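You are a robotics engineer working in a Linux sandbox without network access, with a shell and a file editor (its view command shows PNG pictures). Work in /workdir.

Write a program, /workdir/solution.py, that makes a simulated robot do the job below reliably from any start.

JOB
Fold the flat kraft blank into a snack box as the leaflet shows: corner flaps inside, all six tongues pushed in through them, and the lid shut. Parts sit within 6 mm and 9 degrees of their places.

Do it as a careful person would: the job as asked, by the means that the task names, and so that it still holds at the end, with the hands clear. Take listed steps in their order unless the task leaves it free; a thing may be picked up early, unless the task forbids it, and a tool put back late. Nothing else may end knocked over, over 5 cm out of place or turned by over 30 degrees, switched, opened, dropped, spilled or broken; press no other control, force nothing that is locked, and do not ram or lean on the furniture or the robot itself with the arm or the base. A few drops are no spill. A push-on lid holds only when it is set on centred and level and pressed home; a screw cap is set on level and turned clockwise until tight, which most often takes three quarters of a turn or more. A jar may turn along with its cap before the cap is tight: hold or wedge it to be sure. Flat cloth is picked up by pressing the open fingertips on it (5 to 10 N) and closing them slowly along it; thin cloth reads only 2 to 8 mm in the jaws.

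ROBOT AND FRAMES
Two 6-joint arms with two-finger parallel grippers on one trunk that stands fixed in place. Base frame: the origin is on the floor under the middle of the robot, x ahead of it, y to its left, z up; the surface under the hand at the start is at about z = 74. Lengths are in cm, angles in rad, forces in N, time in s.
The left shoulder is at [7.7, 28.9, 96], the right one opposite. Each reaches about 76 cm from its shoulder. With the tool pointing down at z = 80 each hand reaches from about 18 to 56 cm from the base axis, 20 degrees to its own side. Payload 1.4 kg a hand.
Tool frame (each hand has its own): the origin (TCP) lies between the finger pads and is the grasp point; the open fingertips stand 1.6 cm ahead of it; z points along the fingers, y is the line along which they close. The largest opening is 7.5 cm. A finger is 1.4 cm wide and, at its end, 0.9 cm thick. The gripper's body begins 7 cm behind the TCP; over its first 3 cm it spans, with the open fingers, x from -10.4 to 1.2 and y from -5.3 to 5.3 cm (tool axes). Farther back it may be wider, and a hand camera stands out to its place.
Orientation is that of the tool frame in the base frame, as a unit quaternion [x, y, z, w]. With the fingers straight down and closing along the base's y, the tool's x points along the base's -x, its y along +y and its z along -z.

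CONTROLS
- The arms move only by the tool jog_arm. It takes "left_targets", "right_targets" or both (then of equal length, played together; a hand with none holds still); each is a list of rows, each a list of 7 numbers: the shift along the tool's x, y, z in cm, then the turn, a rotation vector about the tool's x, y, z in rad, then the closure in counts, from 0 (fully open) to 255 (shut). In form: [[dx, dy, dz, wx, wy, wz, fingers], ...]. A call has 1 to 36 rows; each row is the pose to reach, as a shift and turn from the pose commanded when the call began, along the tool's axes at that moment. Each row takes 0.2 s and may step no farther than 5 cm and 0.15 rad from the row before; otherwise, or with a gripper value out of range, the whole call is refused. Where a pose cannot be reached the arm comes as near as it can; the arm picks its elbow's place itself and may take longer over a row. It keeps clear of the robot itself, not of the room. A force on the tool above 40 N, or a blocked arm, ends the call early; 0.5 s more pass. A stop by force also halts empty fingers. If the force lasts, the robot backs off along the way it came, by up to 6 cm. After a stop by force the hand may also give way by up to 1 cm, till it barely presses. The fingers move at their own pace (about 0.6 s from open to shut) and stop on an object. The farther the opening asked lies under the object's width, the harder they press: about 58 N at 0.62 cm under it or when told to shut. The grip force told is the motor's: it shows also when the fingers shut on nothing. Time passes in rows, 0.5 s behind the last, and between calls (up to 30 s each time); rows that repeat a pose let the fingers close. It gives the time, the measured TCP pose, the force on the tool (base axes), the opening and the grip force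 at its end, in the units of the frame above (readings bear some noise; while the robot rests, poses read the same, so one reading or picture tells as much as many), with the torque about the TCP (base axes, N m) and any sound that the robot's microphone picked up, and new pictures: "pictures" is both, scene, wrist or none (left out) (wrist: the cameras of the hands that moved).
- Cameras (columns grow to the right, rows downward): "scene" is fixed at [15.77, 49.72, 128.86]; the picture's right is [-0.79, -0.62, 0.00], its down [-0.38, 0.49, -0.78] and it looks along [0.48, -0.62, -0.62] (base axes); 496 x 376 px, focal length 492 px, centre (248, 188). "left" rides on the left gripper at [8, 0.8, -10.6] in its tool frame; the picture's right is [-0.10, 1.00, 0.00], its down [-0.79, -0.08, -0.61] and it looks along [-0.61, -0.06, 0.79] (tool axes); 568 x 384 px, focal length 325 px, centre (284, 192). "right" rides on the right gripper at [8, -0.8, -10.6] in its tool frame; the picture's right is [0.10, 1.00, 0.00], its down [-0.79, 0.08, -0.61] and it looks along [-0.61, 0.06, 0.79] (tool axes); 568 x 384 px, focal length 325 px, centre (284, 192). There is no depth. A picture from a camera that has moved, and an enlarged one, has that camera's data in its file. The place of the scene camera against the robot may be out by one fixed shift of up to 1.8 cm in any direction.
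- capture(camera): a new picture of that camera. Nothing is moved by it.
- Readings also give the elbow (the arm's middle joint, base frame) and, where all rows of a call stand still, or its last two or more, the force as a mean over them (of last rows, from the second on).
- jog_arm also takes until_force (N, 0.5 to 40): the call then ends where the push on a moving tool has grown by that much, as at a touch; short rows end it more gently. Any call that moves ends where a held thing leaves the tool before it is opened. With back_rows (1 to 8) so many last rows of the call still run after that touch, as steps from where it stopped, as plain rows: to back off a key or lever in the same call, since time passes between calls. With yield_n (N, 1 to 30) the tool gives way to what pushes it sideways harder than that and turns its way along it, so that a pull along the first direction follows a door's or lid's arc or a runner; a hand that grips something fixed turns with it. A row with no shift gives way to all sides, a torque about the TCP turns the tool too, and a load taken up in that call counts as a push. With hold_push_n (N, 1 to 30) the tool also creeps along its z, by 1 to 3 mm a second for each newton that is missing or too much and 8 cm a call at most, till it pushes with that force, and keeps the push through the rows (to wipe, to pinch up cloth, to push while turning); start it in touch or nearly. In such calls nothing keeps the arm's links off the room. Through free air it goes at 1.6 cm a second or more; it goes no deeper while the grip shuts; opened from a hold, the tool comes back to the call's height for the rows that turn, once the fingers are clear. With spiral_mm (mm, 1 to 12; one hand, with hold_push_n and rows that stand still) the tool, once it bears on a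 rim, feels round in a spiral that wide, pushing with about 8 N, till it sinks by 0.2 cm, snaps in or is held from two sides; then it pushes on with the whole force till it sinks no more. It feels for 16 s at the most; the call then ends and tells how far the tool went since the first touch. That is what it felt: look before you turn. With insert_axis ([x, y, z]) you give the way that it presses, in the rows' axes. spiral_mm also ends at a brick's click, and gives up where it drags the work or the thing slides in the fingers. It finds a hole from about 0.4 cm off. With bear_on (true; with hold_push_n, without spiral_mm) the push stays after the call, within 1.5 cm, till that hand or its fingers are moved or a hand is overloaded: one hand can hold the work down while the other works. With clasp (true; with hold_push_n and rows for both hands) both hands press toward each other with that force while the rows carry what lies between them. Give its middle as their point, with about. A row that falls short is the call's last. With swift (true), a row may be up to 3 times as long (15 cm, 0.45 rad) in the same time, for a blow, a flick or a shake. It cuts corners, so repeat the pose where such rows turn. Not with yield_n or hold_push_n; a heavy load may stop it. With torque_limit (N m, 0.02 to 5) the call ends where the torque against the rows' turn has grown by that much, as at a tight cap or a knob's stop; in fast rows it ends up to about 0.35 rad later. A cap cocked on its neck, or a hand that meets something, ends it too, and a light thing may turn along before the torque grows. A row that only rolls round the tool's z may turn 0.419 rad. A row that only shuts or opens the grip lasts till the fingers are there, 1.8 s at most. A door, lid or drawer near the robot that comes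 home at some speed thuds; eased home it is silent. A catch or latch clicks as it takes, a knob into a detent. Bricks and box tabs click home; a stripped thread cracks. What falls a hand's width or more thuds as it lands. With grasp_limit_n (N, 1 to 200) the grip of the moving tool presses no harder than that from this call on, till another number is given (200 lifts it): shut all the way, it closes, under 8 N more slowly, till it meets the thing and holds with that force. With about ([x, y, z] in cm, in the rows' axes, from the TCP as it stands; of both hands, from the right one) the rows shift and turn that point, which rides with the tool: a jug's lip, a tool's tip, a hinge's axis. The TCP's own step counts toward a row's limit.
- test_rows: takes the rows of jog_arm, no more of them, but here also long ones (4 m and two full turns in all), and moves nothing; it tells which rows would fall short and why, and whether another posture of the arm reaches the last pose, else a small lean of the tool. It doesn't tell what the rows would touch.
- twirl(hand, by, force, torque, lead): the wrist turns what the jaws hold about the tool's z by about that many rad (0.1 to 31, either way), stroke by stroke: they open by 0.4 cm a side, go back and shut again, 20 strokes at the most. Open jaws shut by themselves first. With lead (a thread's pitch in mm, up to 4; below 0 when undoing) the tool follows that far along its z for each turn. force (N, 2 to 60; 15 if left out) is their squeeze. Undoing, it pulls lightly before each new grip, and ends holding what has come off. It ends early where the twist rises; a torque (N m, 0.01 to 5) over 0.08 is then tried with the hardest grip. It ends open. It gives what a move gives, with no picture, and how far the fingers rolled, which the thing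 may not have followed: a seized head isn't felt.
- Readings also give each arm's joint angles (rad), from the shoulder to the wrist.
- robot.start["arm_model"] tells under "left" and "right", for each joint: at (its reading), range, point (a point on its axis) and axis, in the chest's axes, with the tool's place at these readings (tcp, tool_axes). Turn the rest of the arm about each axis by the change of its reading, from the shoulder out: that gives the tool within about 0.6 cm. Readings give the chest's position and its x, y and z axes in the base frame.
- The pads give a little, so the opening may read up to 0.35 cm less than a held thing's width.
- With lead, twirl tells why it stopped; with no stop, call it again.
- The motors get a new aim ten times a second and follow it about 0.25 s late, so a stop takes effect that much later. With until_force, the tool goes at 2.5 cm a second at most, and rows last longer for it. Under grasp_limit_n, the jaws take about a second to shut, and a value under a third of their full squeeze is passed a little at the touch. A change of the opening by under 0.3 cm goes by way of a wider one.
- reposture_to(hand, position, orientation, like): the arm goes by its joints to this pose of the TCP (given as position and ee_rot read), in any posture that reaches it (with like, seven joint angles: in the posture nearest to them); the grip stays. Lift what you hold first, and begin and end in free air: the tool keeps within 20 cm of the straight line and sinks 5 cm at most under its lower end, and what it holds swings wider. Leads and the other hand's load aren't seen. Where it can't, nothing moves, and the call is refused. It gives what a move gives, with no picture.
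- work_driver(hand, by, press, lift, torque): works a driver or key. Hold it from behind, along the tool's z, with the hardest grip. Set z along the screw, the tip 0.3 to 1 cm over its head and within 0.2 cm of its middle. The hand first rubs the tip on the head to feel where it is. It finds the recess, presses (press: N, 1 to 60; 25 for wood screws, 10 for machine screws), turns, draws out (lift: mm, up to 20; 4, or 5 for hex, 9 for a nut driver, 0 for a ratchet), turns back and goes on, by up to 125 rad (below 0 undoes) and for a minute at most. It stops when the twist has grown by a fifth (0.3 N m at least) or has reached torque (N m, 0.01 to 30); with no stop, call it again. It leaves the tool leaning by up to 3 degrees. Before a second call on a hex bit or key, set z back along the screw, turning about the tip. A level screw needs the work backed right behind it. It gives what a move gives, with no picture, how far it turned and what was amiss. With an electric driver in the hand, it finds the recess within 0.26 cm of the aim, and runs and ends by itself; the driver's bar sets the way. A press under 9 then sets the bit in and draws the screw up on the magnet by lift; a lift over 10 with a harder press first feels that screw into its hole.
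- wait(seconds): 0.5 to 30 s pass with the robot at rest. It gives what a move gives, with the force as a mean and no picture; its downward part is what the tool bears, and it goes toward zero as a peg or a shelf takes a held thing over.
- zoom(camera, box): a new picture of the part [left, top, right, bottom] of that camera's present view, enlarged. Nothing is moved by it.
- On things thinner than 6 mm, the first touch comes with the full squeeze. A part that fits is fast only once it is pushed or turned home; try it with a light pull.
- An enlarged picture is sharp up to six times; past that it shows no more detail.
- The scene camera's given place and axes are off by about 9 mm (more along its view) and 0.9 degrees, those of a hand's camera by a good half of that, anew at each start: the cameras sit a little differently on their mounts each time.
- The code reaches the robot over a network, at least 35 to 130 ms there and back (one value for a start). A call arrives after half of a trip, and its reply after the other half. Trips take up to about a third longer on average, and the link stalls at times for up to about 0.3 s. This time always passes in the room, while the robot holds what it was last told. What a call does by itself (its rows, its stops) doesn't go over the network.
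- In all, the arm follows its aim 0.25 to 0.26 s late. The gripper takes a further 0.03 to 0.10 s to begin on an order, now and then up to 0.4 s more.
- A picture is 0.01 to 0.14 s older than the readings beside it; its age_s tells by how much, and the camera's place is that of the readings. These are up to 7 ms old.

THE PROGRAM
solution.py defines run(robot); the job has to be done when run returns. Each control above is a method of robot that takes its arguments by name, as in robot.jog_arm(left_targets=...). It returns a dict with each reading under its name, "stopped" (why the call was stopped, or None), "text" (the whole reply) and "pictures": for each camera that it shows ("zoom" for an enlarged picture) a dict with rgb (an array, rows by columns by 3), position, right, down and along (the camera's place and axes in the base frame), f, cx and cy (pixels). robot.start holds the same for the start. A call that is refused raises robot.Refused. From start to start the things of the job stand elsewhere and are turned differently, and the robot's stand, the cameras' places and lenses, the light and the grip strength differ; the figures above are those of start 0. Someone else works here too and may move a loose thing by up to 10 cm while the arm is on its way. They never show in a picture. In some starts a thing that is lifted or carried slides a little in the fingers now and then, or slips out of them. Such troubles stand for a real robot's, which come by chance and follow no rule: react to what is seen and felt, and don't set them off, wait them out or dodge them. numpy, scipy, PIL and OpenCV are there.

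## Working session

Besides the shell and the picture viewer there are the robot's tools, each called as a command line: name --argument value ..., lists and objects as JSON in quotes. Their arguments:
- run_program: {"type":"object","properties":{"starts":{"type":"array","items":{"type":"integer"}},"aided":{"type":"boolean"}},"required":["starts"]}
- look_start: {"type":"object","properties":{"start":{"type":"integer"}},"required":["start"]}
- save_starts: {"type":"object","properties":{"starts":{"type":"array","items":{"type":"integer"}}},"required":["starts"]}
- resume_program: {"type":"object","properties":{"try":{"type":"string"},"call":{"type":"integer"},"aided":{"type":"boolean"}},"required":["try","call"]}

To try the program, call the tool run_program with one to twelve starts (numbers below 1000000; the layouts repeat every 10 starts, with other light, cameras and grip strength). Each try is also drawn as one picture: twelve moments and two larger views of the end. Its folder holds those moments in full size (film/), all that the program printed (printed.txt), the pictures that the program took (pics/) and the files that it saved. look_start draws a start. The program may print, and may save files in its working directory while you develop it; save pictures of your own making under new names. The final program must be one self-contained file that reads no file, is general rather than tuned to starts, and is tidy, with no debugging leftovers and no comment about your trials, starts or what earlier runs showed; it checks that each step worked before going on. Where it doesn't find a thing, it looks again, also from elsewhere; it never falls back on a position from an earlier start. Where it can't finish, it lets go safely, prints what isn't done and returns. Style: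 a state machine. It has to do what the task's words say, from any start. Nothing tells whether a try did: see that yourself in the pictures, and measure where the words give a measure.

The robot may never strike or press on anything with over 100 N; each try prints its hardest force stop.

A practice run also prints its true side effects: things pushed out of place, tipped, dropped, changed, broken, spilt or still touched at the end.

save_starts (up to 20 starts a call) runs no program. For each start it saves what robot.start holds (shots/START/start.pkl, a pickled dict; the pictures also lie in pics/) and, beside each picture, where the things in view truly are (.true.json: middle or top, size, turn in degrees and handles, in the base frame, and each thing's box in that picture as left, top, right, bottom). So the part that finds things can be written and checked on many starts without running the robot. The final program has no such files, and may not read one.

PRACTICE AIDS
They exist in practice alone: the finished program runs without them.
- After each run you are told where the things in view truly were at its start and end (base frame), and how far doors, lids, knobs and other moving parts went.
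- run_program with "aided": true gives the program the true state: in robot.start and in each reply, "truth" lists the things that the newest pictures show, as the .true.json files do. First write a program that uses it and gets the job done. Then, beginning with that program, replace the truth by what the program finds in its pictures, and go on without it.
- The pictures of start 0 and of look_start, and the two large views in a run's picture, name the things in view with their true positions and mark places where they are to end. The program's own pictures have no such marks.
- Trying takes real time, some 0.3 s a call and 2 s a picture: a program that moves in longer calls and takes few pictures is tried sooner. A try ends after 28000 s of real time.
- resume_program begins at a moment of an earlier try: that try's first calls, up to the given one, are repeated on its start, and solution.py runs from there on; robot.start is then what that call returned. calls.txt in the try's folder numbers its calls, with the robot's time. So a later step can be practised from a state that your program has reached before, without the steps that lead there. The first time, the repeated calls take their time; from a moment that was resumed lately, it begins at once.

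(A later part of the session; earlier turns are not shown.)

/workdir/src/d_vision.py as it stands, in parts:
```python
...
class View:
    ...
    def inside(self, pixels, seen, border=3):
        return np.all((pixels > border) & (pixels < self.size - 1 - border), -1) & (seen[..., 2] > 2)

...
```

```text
truly, parts that move: kraft snack box left lid tongue turns from 36 (shut) to 0 (open) degrees: -0 at the start, -0 to 75.6 on the way, 33.3 at the end; kraft snack box left lid skirt turns from 90 (shut) to 0 (open) degrees: 12 at the start, 12 to 150.8 on the way, 90.8 at the end; kraft snack box left front tongue turns from 65 (shut) to 0 (open) degrees: -0 at the start, -0 to 88.2 on the way, 70 at the end; kraft snack box left lid corner flap turns from 90 (shut) to 0 (open) degrees: -0 at the start, -0.1 to 160 on the way, 92.2 at the end; kraft snack box left back tongue turns from 65 (shut) to 0 (open) degrees: -0 at the start, -0 to 95.6 on the way, 65.6 at the end; kraft snack box left wall turns from 90 (shut) to 0 (open) degrees: 11.9 at the start, 11.9 to 139.6 on the way, 90.3 at the end; kraft snack box left front corner flap turns from 90 (shut) to 0 (open) degrees: -0 at the start, -0.1 to 151 on the way, 89.9 at the end; kraft snack box left back corner flap turns from 90 (shut) to 0 (open) degrees: 0 at the start, 0 to 150.9 on the way, 89.9 at the end
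The box is folded and shut.

start 73: the program ran to its end; ended at 1492 s after 795 calls; force stops 0; side effects: none; picture: runs/081_start73/film.png
truly, at the start (base frame, cm): kraft snack box middle [48.0, 4.7, 74.0], turned 7.0 degrees; kraft snack box left lid skirt middle [36.9, 21.4, 74.3], turned to 12.0 degrees (shut 90.0, open 0.0); kraft snack box left front tongue middle [37.1, -0.6, 75.0], turned to -0.0 degrees (shut 65.0, open 0.0); kraft snack box left front corner flap middle [39.6, -5.0, 74.7], turned to -0.0 degrees (shut 90.0, open 0.0); kraft snack box left back corner flap middle [38.6, 12.1, 74.0], turned to 0.0 degrees (shut 90.0, open 0.0); kraft snack box left lid tongue middle [36.1, 25.1, 74.4], turned to -0.0 degrees (shut 36.0, open 0.0); kraft snack box left back tongue middle [36.1, 7.1, 75.0], turned to -0.0 degrees (shut 65.0, open 0.0); kraft snack box left lid corner flap middle [35.8, 28.6, 74.3], turned to -0.0 degrees (shut 90.0, open 0.0); kraft snack box left wall middle [38.3, 3.5, 74.7], turned to 12.0 degrees (shut 90.0, open 0.0); kraft snack box lid middle [45.8, 22.6, 74.0], turned to -0.0 degrees (shut 90.0, open 0.0); kraft snack box back wall middle [46.9, 13.6, 74.0], turned to -0.0 degrees (shut 90.0, open 0.0); large gold collar middle [43.5, -20.0, 75.7], turned -90.0 degrees; kraft snack box lid lip middle [44.8, 29.8, 74.4], turned to 12.0 degrees (shut 90.0, open 0.0); kraft snack box front wall middle [49.2, -4.0, 74.7], turned to 12.0 degrees (shut 90.0, open 0.0); kraft snack box right lid skirt middle [54.6, 23.7, 74.3], turned to 12.0 degrees (shut 90.0, open 0.0); kraft snack box right back corner flap middle [55.3, 14.2, 74.0], turned to 0.0 degrees (shut 90.0, open 0.0)
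truly, at the end (base frame, cm): kraft snack box right lid tongue middle [39.0, 11.3, 78.6], turned to 36.4 degrees (shut 36.0, open 0.0); large gold collar middle [43.5, -20.0, 75.7], turned -90.0 degrees; kraft snack box lid lip middle [46.2, 13.8, 78.9], turned to 83.3 degrees (shut 90.0, open 0.0); kraft snack box right lid skirt middle [38.8, 7.5, 79.0], turned to 89.7 degrees (shut 90.0, open 0.0); kraft snack box front wall middle [46.2, 13.5, 77.2], turned to 88.6 degrees (shut 90.0, open 0.0); kraft snack box right wall middle [39.5, 7.5, 77.1], turned to 89.7 degrees (shut 90.0, open 0.0); kraft snack box lid middle [46.4, 7.8, 80.4], turned to 91.3 degrees (shut 90.0, open 0.0); tower base middle [44.5, -39.5, 75.7], turned -90.0 degrees; kraft snack box right back corner flap middle [39.7, 3.4, 76.9], turned to 89.3 degrees (shut 90.0, open 0.0); kraft snack box left lid corner flap middle [53.6, 12.4, 78.8], turned to 91.0 degrees (shut 90.0, open 0.0); kraft snack box left lid tongue middle [53.5, 11.8, 78.5], turned to 41.3 degrees (shut 36.0, open 0.0); kraft snack box left lid skirt middle [54.0, 8.0, 79.0], turned to 87.8 degrees (shut 90.0, open 0.0); kraft snack box back wall middle [46.6, 2.0, 77.3], turned to 89.0 degrees (shut 90.0, open 0.0); small gold collar middle [61.0, -22.5, 75.5], turned -90.0 degrees; kraft tape roll middle [54.5, 44.5, 75.8], turned -90.0 degrees; thumb nut middle [62.0, -36.5, 75.8], turned 90.0 degrees
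truly, parts that move: kraft snack box left lid skirt turns from 90 (shut) to 0 (open) degrees: 12 at the start, 11.8 to 150.8 on the way, 87.8 at the end; kraft snack box left front tongue turns from 65 (shut) to 0 (open) degrees: -0 at the start, -0 to 77 on the way, 58.4 at the end; kraft snack box left front corner flap turns from 90 (shut) to 0 (open) degrees: -0 at the start, -0.2 to 153.5 on the way, 90.1 at the end; kraft snack box left back corner flap turns from 90 (shut) to 0 (open) degrees: 0 at the start, 0 to 152.7 on the way, 90 at the end; kraft snack box left lid tongue turns from 36 (shut) to 0 (open) degrees: -0 at the start, -0 to 97.1 on the way, 41.3 at the end; kraft snack box left back tongue turns from 65 (shut) to 0 (open) degrees: -0 at the start, -0 to 89.5 on the way, 67.2 at the end; kraft snack box left lid corner flap turns from 90 (shut) to 0 (open) degrees: -0 at the start, -0.1 to 158 on the way, 91 at the end; kraft snack box left wall turns from 90 (shut) to 0 (open) degrees: 12 at the start, 12 to 139.2 on the way, 90.3 at the end
The box is folded and shut.

start 74: the program ran to its end; ended at 1541 s after 815 calls; force stops 0; side effects: none; picture: runs/081_start74/film.png
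truly, at the start (base frame, cm): kraft snack box middle [54.1, -5.1, 74.0], turned 41.0 degrees; kraft snack box left lid corner flap middle [30.7, 8.1, 74.3], turned to -0.0 degrees (shut 90.0, open 0.0); kraft snack box left lid tongue middle [32.9, 5.3, 74.4], turned to -0.0 degrees (shut 36.0, open 0.0); kraft snack box left lid skirt middle [35.6, 2.6, 74.3], turned to 12.0 degrees (shut 90.0, open 0.0); kraft snack box lid lip middle [37.6, 14.0, 74.4], turned to 12.0 degrees (shut 90.0, open 0.0); kraft snack box lid middle [42.4, 8.5, 74.0], turned to -0.0 degrees (shut 90.0, open 0.0); kraft snack box left back tongue middle [42.8, -9.7, 75.0], turned to -0.0 degrees (shut 65.0, open 0.0); kraft snack box left front tongue middle [47.9, -15.6, 75.0], turned to -0.0 degrees (shut 65.0, open 0.0); kraft snack box left back corner flap middle [42.1, -4.2, 74.0], turned to 0.0 degrees (shut 90.0, open 0.0); kraft snack box left wall middle [46.6, -11.6, 74.7], turned to 11.9 degrees (shut 90.0, open 0.0); kraft snack box right lid corner flap middle [44.5, 19.9, 74.3], turned to -0.0 degrees (shut 90.0, open 0.0); kraft snack box right lid tongue middle [47.0, 17.3, 74.4], turned to -0.0 degrees (shut 36.0, open 0.0); kraft snack box back wall middle [48.3, 1.6, 74.0], turned to -0.0 degrees (shut 90.0, open 0.0); kraft snack box right lid skirt middle [49.2, 14.3, 74.3], turned to 12.0 degrees (shut 90.0, open 0.0); kraft snack box left front corner flap middle [52.4, -17.9, 74.7], turned to -0.0 degrees (shut 90.0, open 0.0); large gold collar middle [53.5, -30.0, 75.7], turned -90.0 degrees
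truly, at the end (base frame, cm): kraft snack box right lid tongue middle [42.8, 11.6, 78.6], turned to 33.4 degrees (shut 36.0, open 0.0); kraft snack box right lid skirt middle [42.7, 7.8, 79.0], turned to 90.6 degrees (shut 90.0, open 0.0); kraft snack box lid lip middle [49.9, 14.3, 78.9], turned to 83.6 degrees (shut 90.0, open 0.0); kraft snack box right wall middle [43.3, 7.8, 77.1], turned to 90.3 degrees (shut 90.0, open 0.0); kraft snack box front wall middle [49.9, 13.9, 77.2], turned to 88.6 degrees (shut 90.0, open 0.0); kraft snack box lid middle [50.2, 8.2, 80.4], turned to 91.2 degrees (shut 90.0, open 0.0); large gold collar middle [53.5, -30.0, 75.7], turned -90.0 degrees; kraft snack box right back corner flap middle [43.7, 3.8, 76.9], turned to 90.0 degrees (shut 90.0, open 0.0); kraft snack box left lid corner flap middle [57.3, 13.0, 78.8], turned to 92.3 degrees (shut 90.0, open 0.0); kraft snack box left lid tongue middle [57.2, 12.3, 78.6], turned to 37.9 degrees (shut 36.0, open 0.0); kraft snack box back wall middle [50.5, 2.4, 77.3], turned to 89.1 degrees (shut 90.0, open 0.0); kraft snack box left lid skirt middle [57.7, 8.6, 79.0], turned to 90.8 degrees (shut 90.0, open 0.0); kraft tape roll middle [64.5, 34.5, 75.8], turned -90.0 degrees; tower base middle [54.5, -49.5, 75.7], turned -90.0 degrees; small gold collar middle [71.0, -32.5, 75.5], turned -90.0 degrees
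truly, parts that move: kraft snack box left lid corner flap turns from 90 (shut) to 0 (open) degrees: -0 at the start, -0.1 to 158.4 on the way, 92.3 at the end; kraft snack box left lid tongue turns from 36 (shut) to 0 (open) degrees: -0 at the start, -0 to 93.2 on the way, 37.9 at the end; kraft snack box left lid skirt turns from 90 (shut) to 0 (open) degrees: 12 at the start, 12 to 150.6 on the way, 90.8 at the end; kraft snack box lid lip turns from 90 (shut) to 0 (open) degrees: 12 at the start, 0 to 91.6 on the way, 83.6 at the end; kraft snack box lid turns from 90 (shut) to 0 (open) degrees: -0 at the start, -10.6 to 91.4 on the way, 91.2 at the end; kraft snack box left back tongue turns from 65 (shut) to 0 (open) degrees: -0 at the start, -0 to 93.2 on the way, 67 at the end; kraft snack box left front tongue turns from 65 (shut) to 0 (open) degrees: -0 at the start, -0 to 96.8 on the way, 63.2 at the end; kraft snack box left back corner flap turns from 90 (shut) to 0 (open) degrees: 0 at the start, 0 to 149.5 on the way, 89.7 at the end
The box is folded and shut.

start 75: the program ran to its end; ended at 1479 s after 792 calls; force stops 0; side effects: none; picture: runs/081_start75/film.png
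truly, at the start (base frame, cm): kraft snack box middle [50.4, -12.8, 74.0], turned 2.0 degrees; kraft snack box left front corner flap middle [41.1, -21.7, 74.7], turned to -0.0 degrees (shut 90.0, open 0.0); kraft snack box left lid tongue middle [40.3, 8.6, 74.4], turned to -0.0 degrees (shut 36.0, open 0.0); kraft snack box left lid skirt middle [40.8, 4.8, 74.3], turned to 12.0 degrees (shut 90.0, open 0.0); kraft snack box left front tongue middle [39.0, -17.1, 75.0], turned to -0.0 degrees (shut 65.0, open 0.0); kraft snack box left lid corner flap middle [40.3, 12.1, 74.3], turned to -0.0 degrees (shut 90.0, open 0.0); kraft snack box left back tongue middle [38.7, -9.3, 75.0], turned to -0.0 degrees (shut 65.0, open 0.0); kraft snack box left back corner flap middle [41.6, -4.6, 74.0], turned to 0.0 degrees (shut 90.0, open 0.0); large gold collar middle [48.5, -35.0, 75.7], turned -90.0 degrees; kraft snack box left wall middle [40.5, -13.1, 74.7], turned to 12.0 degrees (shut 90.0, open 0.0); kraft snack box front wall middle [50.7, -21.5, 74.7], turned to 12.0 degrees (shut 90.0, open 0.0); kraft snack box lid middle [49.7, 5.2, 74.0], turned to -0.0 degrees (shut 90.0, open 0.0); kraft snack box lid lip middle [49.4, 12.5, 74.4], turned to 12.0 degrees (shut 90.0, open 0.0); kraft snack box back wall middle [50.0, -3.9, 74.0], turned to -0.0 degrees (shut 90.0, open 0.0); kraft snack box right front corner flap middle [60.3, -21.0, 74.7], turned to -0.0 degrees (shut 90.0, open 0.0); kraft snack box right front tongue middle [62.1, -16.2, 75.0], turned to -0.0 degrees (shut 65.0, open 0.0)
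truly, at the end (base frame, cm): kraft snack box right lid tongue middle [38.8, 11.9, 78.5], turned to 39.1 degrees (shut 36.0, open 0.0); kraft snack box lid lip middle [45.9, 14.5, 78.9], turned to 83.2 degrees (shut 90.0, open 0.0); kraft snack box right lid skirt middle [38.6, 8.2, 79.0], turned to 89.3 degrees (shut 90.0, open 0.0); kraft snack box front wall middle [45.9, 14.2, 77.2], turned to 88.6 degrees (shut 90.0, open 0.0); kraft snack box right wall middle [39.2, 8.2, 77.1], turned to 90.2 degrees (shut 90.0, open 0.0); kraft snack box lid middle [46.1, 8.5, 80.4], turned to 91.2 degrees (shut 90.0, open 0.0); large gold collar middle [48.5, -35.0, 75.7], turned -90.0 degrees; kraft snack box right back corner flap middle [39.5, 4.1, 76.9], turned to 89.6 degrees (shut 90.0, open 0.0); kraft snack box left lid corner flap middle [53.3, 13.2, 78.8], turned to 90.0 degrees (shut 90.0, open 0.0); kraft snack box left lid tongue middle [53.4, 12.5, 78.5], turned to 35.1 degrees (shut 36.0, open 0.0); kraft snack box left lid skirt middle [53.8, 8.8, 79.0], turned to 83.7 degrees (shut 90.0, open 0.0); kraft snack box back wall middle [46.3, 2.7, 77.3], turned to 89.0 degrees (shut 90.0, open 0.0); kraft tape roll middle [59.5, 29.5, 75.8], turned -90.0 degrees; tower base middle [49.5, -54.5, 75.7], turned -90.0 degrees; tape dispenser middle [62.4, 46.0, 78.5], turned -90.0 degrees; small gold collar middle [66.0, -37.5, 75.5], turned -90.0 degrees
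truly, parts that move: kraft snack box left front corner flap turns from 90 (shut) to 0 (open) degrees: -0 at the start, -0 to 155.4 on the way, 90.1 at the end; kraft snack box left lid tongue turns from 36 (shut) to 0 (open) degrees: -0 at the start, -0 to 72 on the way, 35.1 at the end; kraft snack box left lid skirt turns from 90 (shut) to 0 (open) degrees: 12 at the start, 12 to 150.2 on the way, 83.7 at the end; kraft snack box left front tongue turns from 65 (shut) to 0 (open) degrees: -0 at the start, -0 to 86.3 on the way, 69.2 at the end; kraft snack box left lid corner flap turns from 90 (shut) to 0 (open) degrees: -0 at the start, -0.1 to 156 on the way, 90 at the end; kraft snack box left back tongue turns from 65 (shut) to 0 (open) degrees: -0 at the start, -0 to 100.6 on the way, 67.1 at the end; kraft snack box left back corner flap turns from 90 (shut) to 0 (open) degrees: 0 at the start, 0 to 148.9 on the way, 90 at the end; kraft snack box left wall turns from 90 (shut) to 0 (open) degrees: 12 at the start, 12 to 138.3 on the way, 90.3 at the end
bend tongues wallL: the card is not where it was
The box is folded and shut.

start 76: the program ran to its end; ended at 1532 s after 835 calls; force stops 0; side effects: none; picture: runs/081_start76/film.png
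truly, at the start (base frame, cm): kraft snack box middle [52.7, -11.2, 74.0], turned 24.0 degrees; kraft snack box left lid corner flap middle [34.0, 8.1, 74.3], turned to -0.0 degrees (shut 90.0, open 0.0); kraft snack box left lid tongue middle [35.4, 4.8, 74.4], turned to -0.0 degrees (shut 36.0, open 0.0); kraft snack box left lid skirt middle [37.2, 1.5, 74.3], turned to 12.0 degrees (shut 90.0, open 0.0); kraft snack box lid lip middle [42.3, 11.9, 74.4], turned to 12.0 degrees (shut 90.0, open 0.0); kraft snack box lid middle [45.3, 5.2, 74.0], turned to -0.0 degrees (shut 90.0, open 0.0); kraft snack box right lid corner flap middle [50.6, 15.6, 74.3], turned to -0.0 degrees (shut 90.0, open 0.0); kraft snack box left back corner flap middle [41.5, -6.9, 74.0], turned to 0.0 degrees (shut 90.0, open 0.0); kraft snack box right lid tongue middle [52.2, 12.4, 74.4], turned to -0.0 degrees (shut 36.0, open 0.0); kraft snack box right lid skirt middle [53.5, 8.9, 74.3], turned to 12.0 degrees (shut 90.0, open 0.0); kraft snack box left back tongue middle [40.5, -12.4, 75.0], turned to -0.0 degrees (shut 65.0, open 0.0); kraft snack box back wall middle [49.0, -3.1, 74.0], turned to -0.0 degrees (shut 90.0, open 0.0); kraft snack box left front tongue middle [43.7, -19.5, 75.0], turned to -0.0 degrees (shut 65.0, open 0.0); kraft snack box left wall middle [43.7, -15.2, 74.7], turned to 12.0 degrees (shut 90.0, open 0.0); kraft snack box left front corner flap middle [47.4, -23.0, 74.7], turned to -0.0 degrees (shut 90.0, open 0.0); kraft snack box right back corner flap middle [56.9, 0.0, 74.0], turned to 0.0 degrees (shut 90.0, open 0.0)
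truly, at the end (base frame, cm): kraft snack box right lid tongue middle [39.4, 11.7, 78.5], turned to 41.8 degrees (shut 36.0, open 0.0); kraft snack box lid lip middle [46.5, 14.4, 78.9], turned to 83.4 degrees (shut 90.0, open 0.0); kraft snack box right lid skirt middle [39.2, 7.9, 79.0], turned to 89.1 degrees (shut 90.0, open 0.0); kraft snack box front wall middle [46.5, 14.0, 77.2], turned to 88.6 degrees (shut 90.0, open 0.0); kraft snack box right wall middle [39.9, 8.0, 77.1], turned to 90.0 degrees (shut 90.0, open 0.0); kraft snack box lid middle [46.8, 8.3, 80.4], turned to 91.3 degrees (shut 90.0, open 0.0); large gold collar middle [48.5, -35.0, 75.7], turned -90.0 degrees; kraft snack box right back corner flap middle [40.2, 3.9, 76.9], turned to 89.4 degrees (shut 90.0, open 0.0); kraft snack box left lid corner flap middle [53.9, 13.0, 78.8], turned to 92.2 degrees (shut 90.0, open 0.0); kraft snack box left lid tongue middle [53.8, 12.4, 78.6], turned to 33.3 degrees (shut 36.0, open 0.0); kraft snack box left lid skirt middle [54.3, 8.7, 79.0], turned to 90.7 degrees (shut 90.0, open 0.0); kraft snack box back wall middle [47.0, 2.5, 77.3], turned to 89.0 degrees (shut 90.0, open 0.0); kraft tape roll middle [59.5, 29.5, 75.8], turned -90.0 degrees; tower base middle [49.5, -54.5, 75.7], turned -90.0 degrees; tape dispenser middle [62.4, 46.0, 78.5], turned -90.0 degrees; small gold collar middle [66.0, -37.5, 75.5], turned -90.0 degrees
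truly, parts that move: kraft snack box left lid corner flap turns from 90 (shut) to 0 (open) degrees: -0 at the start, -0.1 to 157.3 on the way, 92.2 at the end; kraft snack box left lid tongue turns from 36 (shut) to 0 (open) degrees: -0 at the start, -0 to 74.6 on the way, 33.3 at the end; kraft snack box left lid skirt turns from 90 (shut) to 0 (open) degrees: 12 at the start, 12 to 154.8 on the way, 90.7 at the end; kraft snack box lid lip turns from 90 (shut) to 0 (open) degrees: 12 at the start, -0.1 to 91.7 on the way, 83.4 at the end; kraft snack box lid turns from 90 (shut) to 0 (open) degrees: -0 at the start, -7.3 to 91.3 on the way, 91.3 at the end; kraft snack box right lid corner flap turns from 90 (shut) to 0 (open) degrees: -0 at the start, -0.1 to 157.2 on the way, 91.7 at the end; kraft snack box left back corner flap turns from 90 (shut) to 0 (open) degrees: 0 at the start, 0 to 142.8 on the way, 89.6 at the end; kraft snack box right lid tongue turns from 36 (shut) to 0 (open) degrees: -0 at the start, -0 to 98.5 on the way, 41.8 at the end
The box is folded and shut.

start 77: the program ran to its end; ended at 1552 s after 826 calls; force stops 0; side effects: none; picture: runs/081_start77/film.png
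truly, at the start (base frame, cm): kraft snack box middle [44.6, -4.2, 74.0], turned -1.0 degrees; kraft snack box left lid skirt middle [36.1, 13.9, 74.3], turned to 12.0 degrees (shut 90.0, open 0.0); kraft snack box left lid tongue middle [35.9, 17.7, 74.4], turned to -0.0 degrees (shut 36.0, open 0.0); large gold collar middle [43.5, -30.0, 75.7], turned -90.0 degrees; kraft snack box left front corner flap middle [34.7, -12.6, 74.7], turned to -0.0 degrees (shut 90.0, open 0.0); kraft snack box left lid corner flap middle [36.1, 21.2, 74.3], turned to -0.0 degrees (shut 90.0, open 0.0); kraft snack box left back corner flap middle [36.3, 4.5, 74.0], turned to 0.0 degrees (shut 90.0, open 0.0); kraft snack box left back tongue middle [33.1, 0.0, 75.0], turned to -0.0 degrees (shut 65.0, open 0.0); kraft snack box front wall middle [44.3, -13.0, 74.7], turned to 11.8 degrees (shut 90.0, open 0.0); kraft snack box lid middle [45.0, 13.7, 74.0], turned to -0.0 degrees (shut 90.0, open 0.0); kraft snack box left front tongue middle [32.9, -7.8, 75.0], turned to -0.0 degrees (shut 65.0, open 0.0); kraft snack box lid lip middle [45.2, 21.0, 74.4], turned to 12.0 degrees (shut 90.0, open 0.0); kraft snack box back wall middle [44.8, 4.7, 74.0], turned to -0.0 degrees (shut 90.0, open 0.0); kraft snack box left wall middle [34.7, -4.0, 74.7], turned to 11.9 degrees (shut 90.0, open 0.0); kraft snack box right front corner flap middle [54.0, -13.1, 74.7], turned to -0.0 degrees (shut 90.0, open 0.0); kraft snack box right lid skirt middle [54.0, 13.5, 74.3], turned to 12.0 degrees (shut 90.0, open 0.0)
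truly, at the end (base frame, cm): kraft snack box right lid tongue middle [40.2, 11.3, 78.6], turned to 33.7 degrees (shut 36.0, open 0.0); large gold collar middle [43.5, -30.0, 75.7], turned -90.0 degrees; kraft snack box lid lip middle [47.3, 14.0, 78.9], turned to 83.4 degrees (shut 90.0, open 0.0); kraft snack box right lid skirt middle [40.1, 7.5, 79.0], turned to 90.6 degrees (shut 90.0, open 0.0); kraft snack box front wall middle [47.3, 13.7, 77.2], turned to 88.7 degrees (shut 90.0, open 0.0); kraft snack box right wall middle [40.7, 7.5, 77.1], turned to 90.3 degrees (shut 90.0, open 0.0); kraft snack box lid middle [47.6, 8.0, 80.4], turned to 91.3 degrees (shut 90.0, open 0.0); kraft snack box right back corner flap middle [41.1, 3.5, 76.9], turned to 90.0 degrees (shut 90.0, open 0.0); kraft snack box left lid corner flap middle [54.7, 12.7, 78.8], turned to 92.2 degrees (shut 90.0, open 0.0); kraft snack box left lid tongue middle [54.6, 12.0, 78.6], turned to 33.2 degrees (shut 36.0, open 0.0); kraft tape roll middle [54.5, 34.5, 75.8], turned -90.0 degrees; kraft snack box left lid skirt middle [55.1, 8.3, 79.0], turned to 90.8 degrees (shut 90.0, open 0.0); kraft snack box back wall middle [47.9, 2.1, 77.3], turned to 89.0 degrees (shut 90.0, open 0.0); tower base middle [44.5, -49.5, 75.7], turned -90.0 degrees; small gold collar middle [61.0, -32.5, 75.5], turned -90.0 degrees; wide hub middle [66.5, 37.0, 79.9], turned -90.0 degrees
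truly, parts that move: kraft snack box left lid skirt turns from 90 (shut) to 0 (open) degrees: 12 at the start, 12 to 154.7 on the way, 90.8 at the end; kraft snack box left lid tongue turns from 36 (shut) to 0 (open) degrees: -0 at the start, -0 to 75.3 on the way, 33.2 at the end; kraft snack box left front corner flap turns from 90 (shut) to 0 (open) degrees: -0 at the start, -0.2 to 151.8 on the way, 89.7 at the end; kraft snack box left lid corner flap turns from 90 (shut) to 0 (open) degrees: -0 at the start, -0.1 to 160.3 on the way, 92.2 at the end; kraft snack box left back corner flap turns from 90 (shut) to 0 (open) degrees: 0 at the start, 0 to 151.9 on the way, 89.4 at the end; kraft snack box left back tongue turns from 65 (shut) to 0 (open) degrees: -0 at the start, -0 to 96.2 on the way, 65.8 at the end; kraft snack box front wall turns from 90 (shut) to 0 (open) degrees: 11.8 at the start, 0.2 to 91.1 on the way, 88.7 at the end; kraft snack box lid turns from 90 (shut) to 0 (open) degrees: -0 at the start, -3.4 to 91.3 on the way, 91.3 at the end
The box is folded and shut.

start 78: the program ran to its end; ended at 1588 s after 815 calls; force stops 0; side effects: none; picture: runs/081_start78/film.png
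truly, at the start (base frame, cm): kraft snack box middle [51.2, -1.0, 74.0], turned 6.0 degrees; kraft snack box left lid tongue middle [39.9, 19.7, 74.4], turned to -0.0 degrees (shut 36.0, open 0.0); kraft snack box left lid skirt middle [40.5, 16.0, 74.3], turned to 12.0 degrees (shut 90.0, open 0.0); kraft snack box left lid corner flap middle [39.7, 23.3, 74.3], turned to -0.0 degrees (shut 90.0, open 0.0); kraft snack box left back corner flap middle [42.0, 6.7, 74.0], turned to 0.0 degrees (shut 90.0, open 0.0); kraft snack box lid middle [49.4, 16.9, 74.0], turned to -0.0 degrees (shut 90.0, open 0.0); kraft snack box lid lip middle [48.7, 24.2, 74.4], turned to 12.0 degrees (shut 90.0, open 0.0); kraft snack box left back tongue middle [39.3, 1.8, 75.0], turned to -0.0 degrees (shut 65.0, open 0.0); kraft snack box back wall middle [50.3, 7.9, 74.0], turned to -0.0 degrees (shut 90.0, open 0.0); kraft snack box left wall middle [41.4, -1.9, 74.7], turned to 12.0 degrees (shut 90.0, open 0.0); kraft snack box left front tongue middle [40.1, -6.0, 75.0], turned to -0.0 degrees (shut 65.0, open 0.0); kraft snack box left front corner flap middle [42.4, -10.5, 74.7], turned to -0.0 degrees (shut 90.0, open 0.0); kraft snack box right lid skirt middle [58.4, 17.7, 74.3], turned to 12.0 degrees (shut 90.0, open 0.0); kraft snack box right lid tongue middle [58.3, 21.5, 74.4], turned to -0.0 degrees (shut 36.0, open 0.0); kraft snack box right lid corner flap middle [57.8, 25.0, 74.3], turned to -0.0 degrees (shut 90.0, open 0.0); kraft snack box right back corner flap middle [58.8, 8.3, 74.0], turned to 0.0 degrees (shut 90.0, open 0.0)
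truly, at the end (base frame, cm): kraft snack box right lid tongue middle [40.3, 10.2, 78.6], turned to 32.1 degrees (shut 36.0, open 0.0); kraft snack box lid lip middle [47.4, 12.7, 78.9], turned to 83.4 degrees (shut 90.0, open 0.0); kraft snack box right lid skirt middle [40.1, 6.4, 79.0], turned to 90.3 degrees (shut 90.0, open 0.0); large gold collar middle [48.5, -25.0, 75.7], turned -90.0 degrees; kraft snack box front wall middle [47.4, 12.4, 77.2], turned to 88.6 degrees (shut 90.0, open 0.0); kraft snack box right wall middle [40.7, 6.4, 77.1], turned to 90.3 degrees (shut 90.0, open 0.0); kraft snack box lid middle [47.6, 6.7, 80.4], turned to 91.3 degrees (shut 90.0, open 0.0); kraft snack box right back corner flap middle [41.0, 2.4, 76.9], turned to 89.9 degrees (shut 90.0, open 0.0); kraft snack box left lid corner flap middle [54.8, 11.3, 78.8], turned to 92.8 degrees (shut 90.0, open 0.0); kraft snack box left lid tongue middle [54.6, 10.6, 78.5], turned to 39.6 degrees (shut 36.0, open 0.0); kraft snack box left lid skirt middle [55.1, 6.9, 79.0], turned to 90.8 degrees (shut 90.0, open 0.0); kraft snack box back wall middle [47.8, 0.9, 77.3], turned to 89.0 degrees (shut 90.0, open 0.0); tower base middle [49.5, -44.5, 75.7], turned -90.0 degrees; kraft tape roll middle [59.5, 39.5, 75.8], turned -90.0 degrees; small gold collar middle [66.0, -27.5, 75.5], turned -90.0 degrees; thumb nut middle [67.0, -41.5, 75.8], turned 90.0 degrees
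truly, parts that move: kraft snack box left lid tongue turns from 36 (shut) to 0 (open) degrees: -0 at the start, -0 to 94.4 on the way, 39.6 at the end; kraft snack box left lid skirt turns from 90 (shut) to 0 (open) degrees: 12 at the start, 12 to 154.7 on the way, 90.8 at the end; kraft snack box left lid corner flap turns from 90 (shut) to 0 (open) degrees: -0 at the start, -0.1 to 160.6 on the way, 92.8 at the end; kraft snack box left back corner flap turns from 90 (shut) to 0 (open) degrees: 0 at the start, 0 to 144.6 on the way, 89.5 at the end; kraft snack box lid turns from 90 (shut) to 0 (open) degrees: -0 at the start, -6.1 to 91.3 on the way, 91.3 at the end; kraft snack box lid lip turns from 90 (shut) to 0 (open) degrees: 12 at the start, 0 to 91.7 on the way, 83.4 at the end; kraft snack box left back tongue turns from 65 (shut) to 0 (open) degrees: -0 at the start, -0 to 88.5 on the way, 64.8 at the end; kraft snack box back wall turns from 90 (shut) to 0 (open) degrees: -0 at the start, -2.1 to 91 on the way, 89 at the end
The box is folded and shut.

start 79: the program ran to its end; ended at 1595 s after 840 calls; force stops 0; side effects: none; picture: runs/081_start79/film.png
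truly, at the start (base frame, cm): kraft snack box middle [45.8, -3.4, 74.0], turned -21.0 degrees; kraft snack box left back tongue middle [36.4, 4.5, 75.0], turned to -0.0 degrees (shut 65.0, open 0.0); kraft snack box left wall middle [36.6, 0.2, 74.7], turned to 12.0 degrees (shut 90.0, open 0.0); kraft snack box left back corner flap middle [41.0, 7.6, 74.0], turned to 0.0 degrees (shut 90.0, open 0.0); kraft snack box left front tongue middle [33.6, -2.8, 75.0], turned to -0.0 degrees (shut 65.0, open 0.0); kraft snack box left lid skirt middle [43.9, 16.6, 74.3], turned to 12.0 degrees (shut 90.0, open 0.0); kraft snack box left front corner flap middle [33.7, -7.9, 74.7], turned to -0.0 degrees (shut 90.0, open 0.0); kraft snack box left lid tongue middle [45.0, 20.2, 74.4], turned to -0.0 degrees (shut 36.0, open 0.0); kraft snack box back wall middle [49.0, 4.9, 74.0], turned to -0.0 degrees (shut 90.0, open 0.0); kraft snack box front wall middle [42.6, -11.5, 74.7], turned to 12.0 degrees (shut 90.0, open 0.0); kraft snack box left lid corner flap middle [46.5, 23.5, 74.3], turned to -0.0 degrees (shut 90.0, open 0.0); kraft snack box lid middle [52.3, 13.4, 74.0], turned to -0.0 degrees (shut 90.0, open 0.0); large gold collar middle [43.5, -25.0, 75.7], turned -90.0 degrees; kraft snack box lid lip middle [54.9, 20.2, 74.4], turned to 12.0 degrees (shut 90.0, open 0.0); kraft snack box right front corner flap middle [51.6, -14.9, 74.7], turned to -0.0 degrees (shut 90.0, open 0.0); kraft snack box right back corner flap middle [56.7, 1.5, 74.0], turned to 0.0 degrees (shut 90.0, open 0.0)
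truly, at the end (base frame, cm): large gold collar middle [43.5, -25.0, 75.7], turned -90.0 degrees; kraft snack box right lid tongue middle [39.6, 11.7, 78.6], turned to 32.1 degrees (shut 36.0, open 0.0); kraft snack box lid lip middle [46.7, 14.5, 78.9], turned to 83.5 degrees (shut 90.0, open 0.0); kraft snack box right lid skirt middle [39.5, 8.0, 79.0], turned to 90.7 degrees (shut 90.0, open 0.0); kraft snack box front wall middle [46.7, 14.2, 77.2], turned to 88.6 degrees (shut 90.0, open 0.0); kraft snack box right wall middle [40.2, 8.0, 77.1], turned to 90.1 degrees (shut 90.0, open 0.0); kraft snack box lid middle [47.0, 8.5, 80.4], turned to 91.3 degrees (shut 90.0, open 0.0); kraft snack box right back corner flap middle [40.6, 3.9, 76.9], turned to 89.5 degrees (shut 90.0, open 0.0); kraft snack box left lid corner flap middle [54.1, 13.3, 78.8], turned to 92.5 degrees (shut 90.0, open 0.0); kraft snack box left lid tongue middle [53.9, 12.7, 78.5], turned to 42.9 degrees (shut 36.0, open 0.0); tower base middle [44.5, -44.5, 75.7], turned -90.0 degrees; kraft snack box left lid skirt middle [54.6, 8.9, 79.0], turned to 90.4 degrees (shut 90.0, open 0.0); kraft snack box back wall middle [47.4, 2.7, 77.3], turned to 89.1 degrees (shut 90.0, open 0.0); kraft tape roll middle [54.5, 39.5, 75.8], turned -90.0 degrees; small gold collar middle [61.0, -27.5, 75.5], turned -90.0 degrees; thumb nut middle [62.0, -41.5, 75.8], turned 90.0 degrees
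truly, parts that move: kraft snack box left back tongue turns from 65 (shut) to 0 (open) degrees: -0 at the start, -0 to 97.6 on the way, 68.2 at the end; kraft snack box left wall turns from 90 (shut) to 0 (open) degrees: 12 at the start, 12 to 137.9 on the way, 90.3 at the end; kraft snack box left back corner flap turns from 90 (shut) to 0 (open) degrees: 0 at the start, 0 to 148.4 on the way, 90 at the end; kraft snack box left front tongue turns from 65 (shut) to 0 (open) degrees: -0 at the start, -0 to 90.7 on the way, 67.6 at the end; kraft snack box left lid skirt turns from 90 (shut) to 0 (open) degrees: 12 at the start, 12 to 149.2 on the way, 90.4 at the end; kraft snack box left front corner flap turns from 90 (shut) to 0 (open) degrees: -0 at the start, -0.2 to 149.6 on the way, 90 at the end; kraft snack box left lid tongue turns from 36 (shut) to 0 (open) degrees: -0 at the start, -0 to 97.5 on the way, 42.9 at the end; kraft snack box back wall turns from 90 (shut) to 0 (open) degrees: -0 at the start, -1.4 to 90.9 on the way, 89.1 at the end
The box is folded and shut.
```

```bash
cd /workdir; ls runs/081_start73 runs/081_start73/film; ls runs/081_start73/pics | wc -l; ls runs/081_start73/pics | tail -24; cat runs/081_start7*/printed.txt
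```

```text
runs/081_start73:
calls.txt
film
film.png
pics
printed.txt
solution.py

runs/081_start73/film:
00_0s.png
01_52s.png
02_89s.png
03_146s.png
04_233s.png
05_362s.png
06_503s.png
07_692s.png
08_859s.png
09_1059s.png
10_1237s.png
11_1492s.png
174
758_right.json
758_right.png
763_zoom.json
763_zoom.png
775_left.json
775_left.png
779_right.json
779_right.png
790_left.json
790_left.png
794_right.json
794_right.png
808_left.json
808_left.png
811_right.json
811_right.png
823_left.json
823_left.png
826_right.json
826_right.png
853_left.json
853_left.png
856_right.json
856_right.png
The box is folded and shut.
The box is folded and shut.
The box is folded and shut.
The box is folded and shut.
The box is folded and shut.
bend tongues wallL: the card is not where it was
The box is folded and shut.
The box is folded and shut.
The box is folded and shut.
The box is folded and shut.
The box is folded and shut.
```

View /workdir/runs/081_start73/film.png

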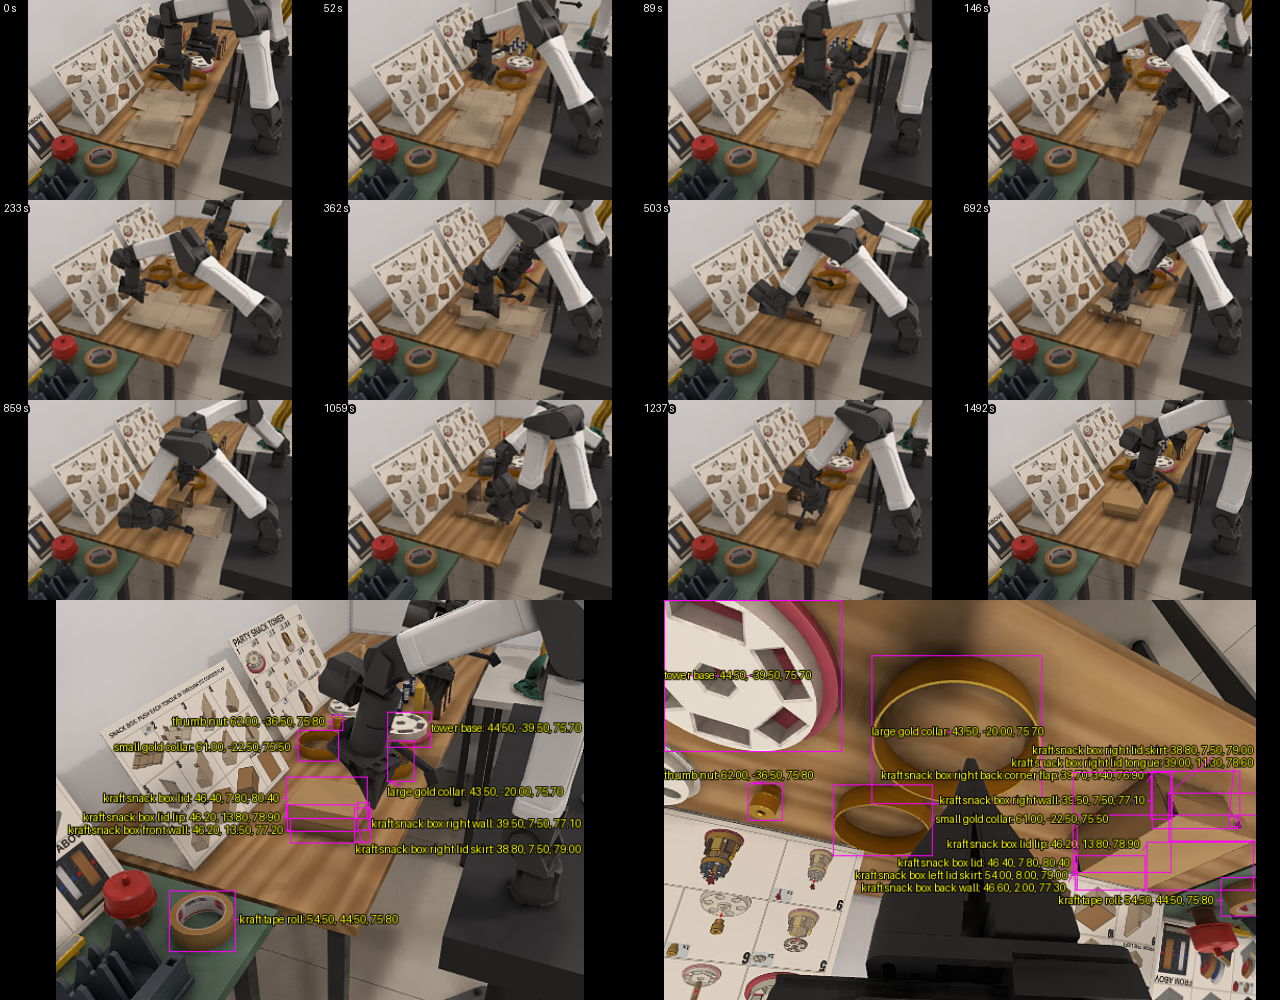

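```bash
cd /workdir; cat > dev/inside.py <<'EOF'
import sys,glob,cv2,numpy as np
rows=[]
for d in sorted(glob.glob(sys.argv[1])):
    f=sorted(glob.glob(d+'/pics/*_left.png')+glob.glob(d+'/pics/*_right.png'),key=lambda s:int(s.split('/')[-1].split('_')[0]))
    ims=[cv2.imread(x)[:250,60:520] for x in f[-6:-4]]
    im=np.hstack(ims); im=np.clip(255*(im/255.)**0.6,0,255).astype('u1'); cv2.putText(im,d[-7:],(5,18),0,0.6,(0,0,255),2); rows.append(im)
rows+= [rows[0]*0]*(len(rows)%2)
cv2.imwrite('/tmp/inside.png',np.vstack([np.hstack(rows[k:k+2]) for k in range(0,len(rows),2)]))
EOF
python3 dev/inside.py 'runs/081_start7*'
```

```text
(no output)
```

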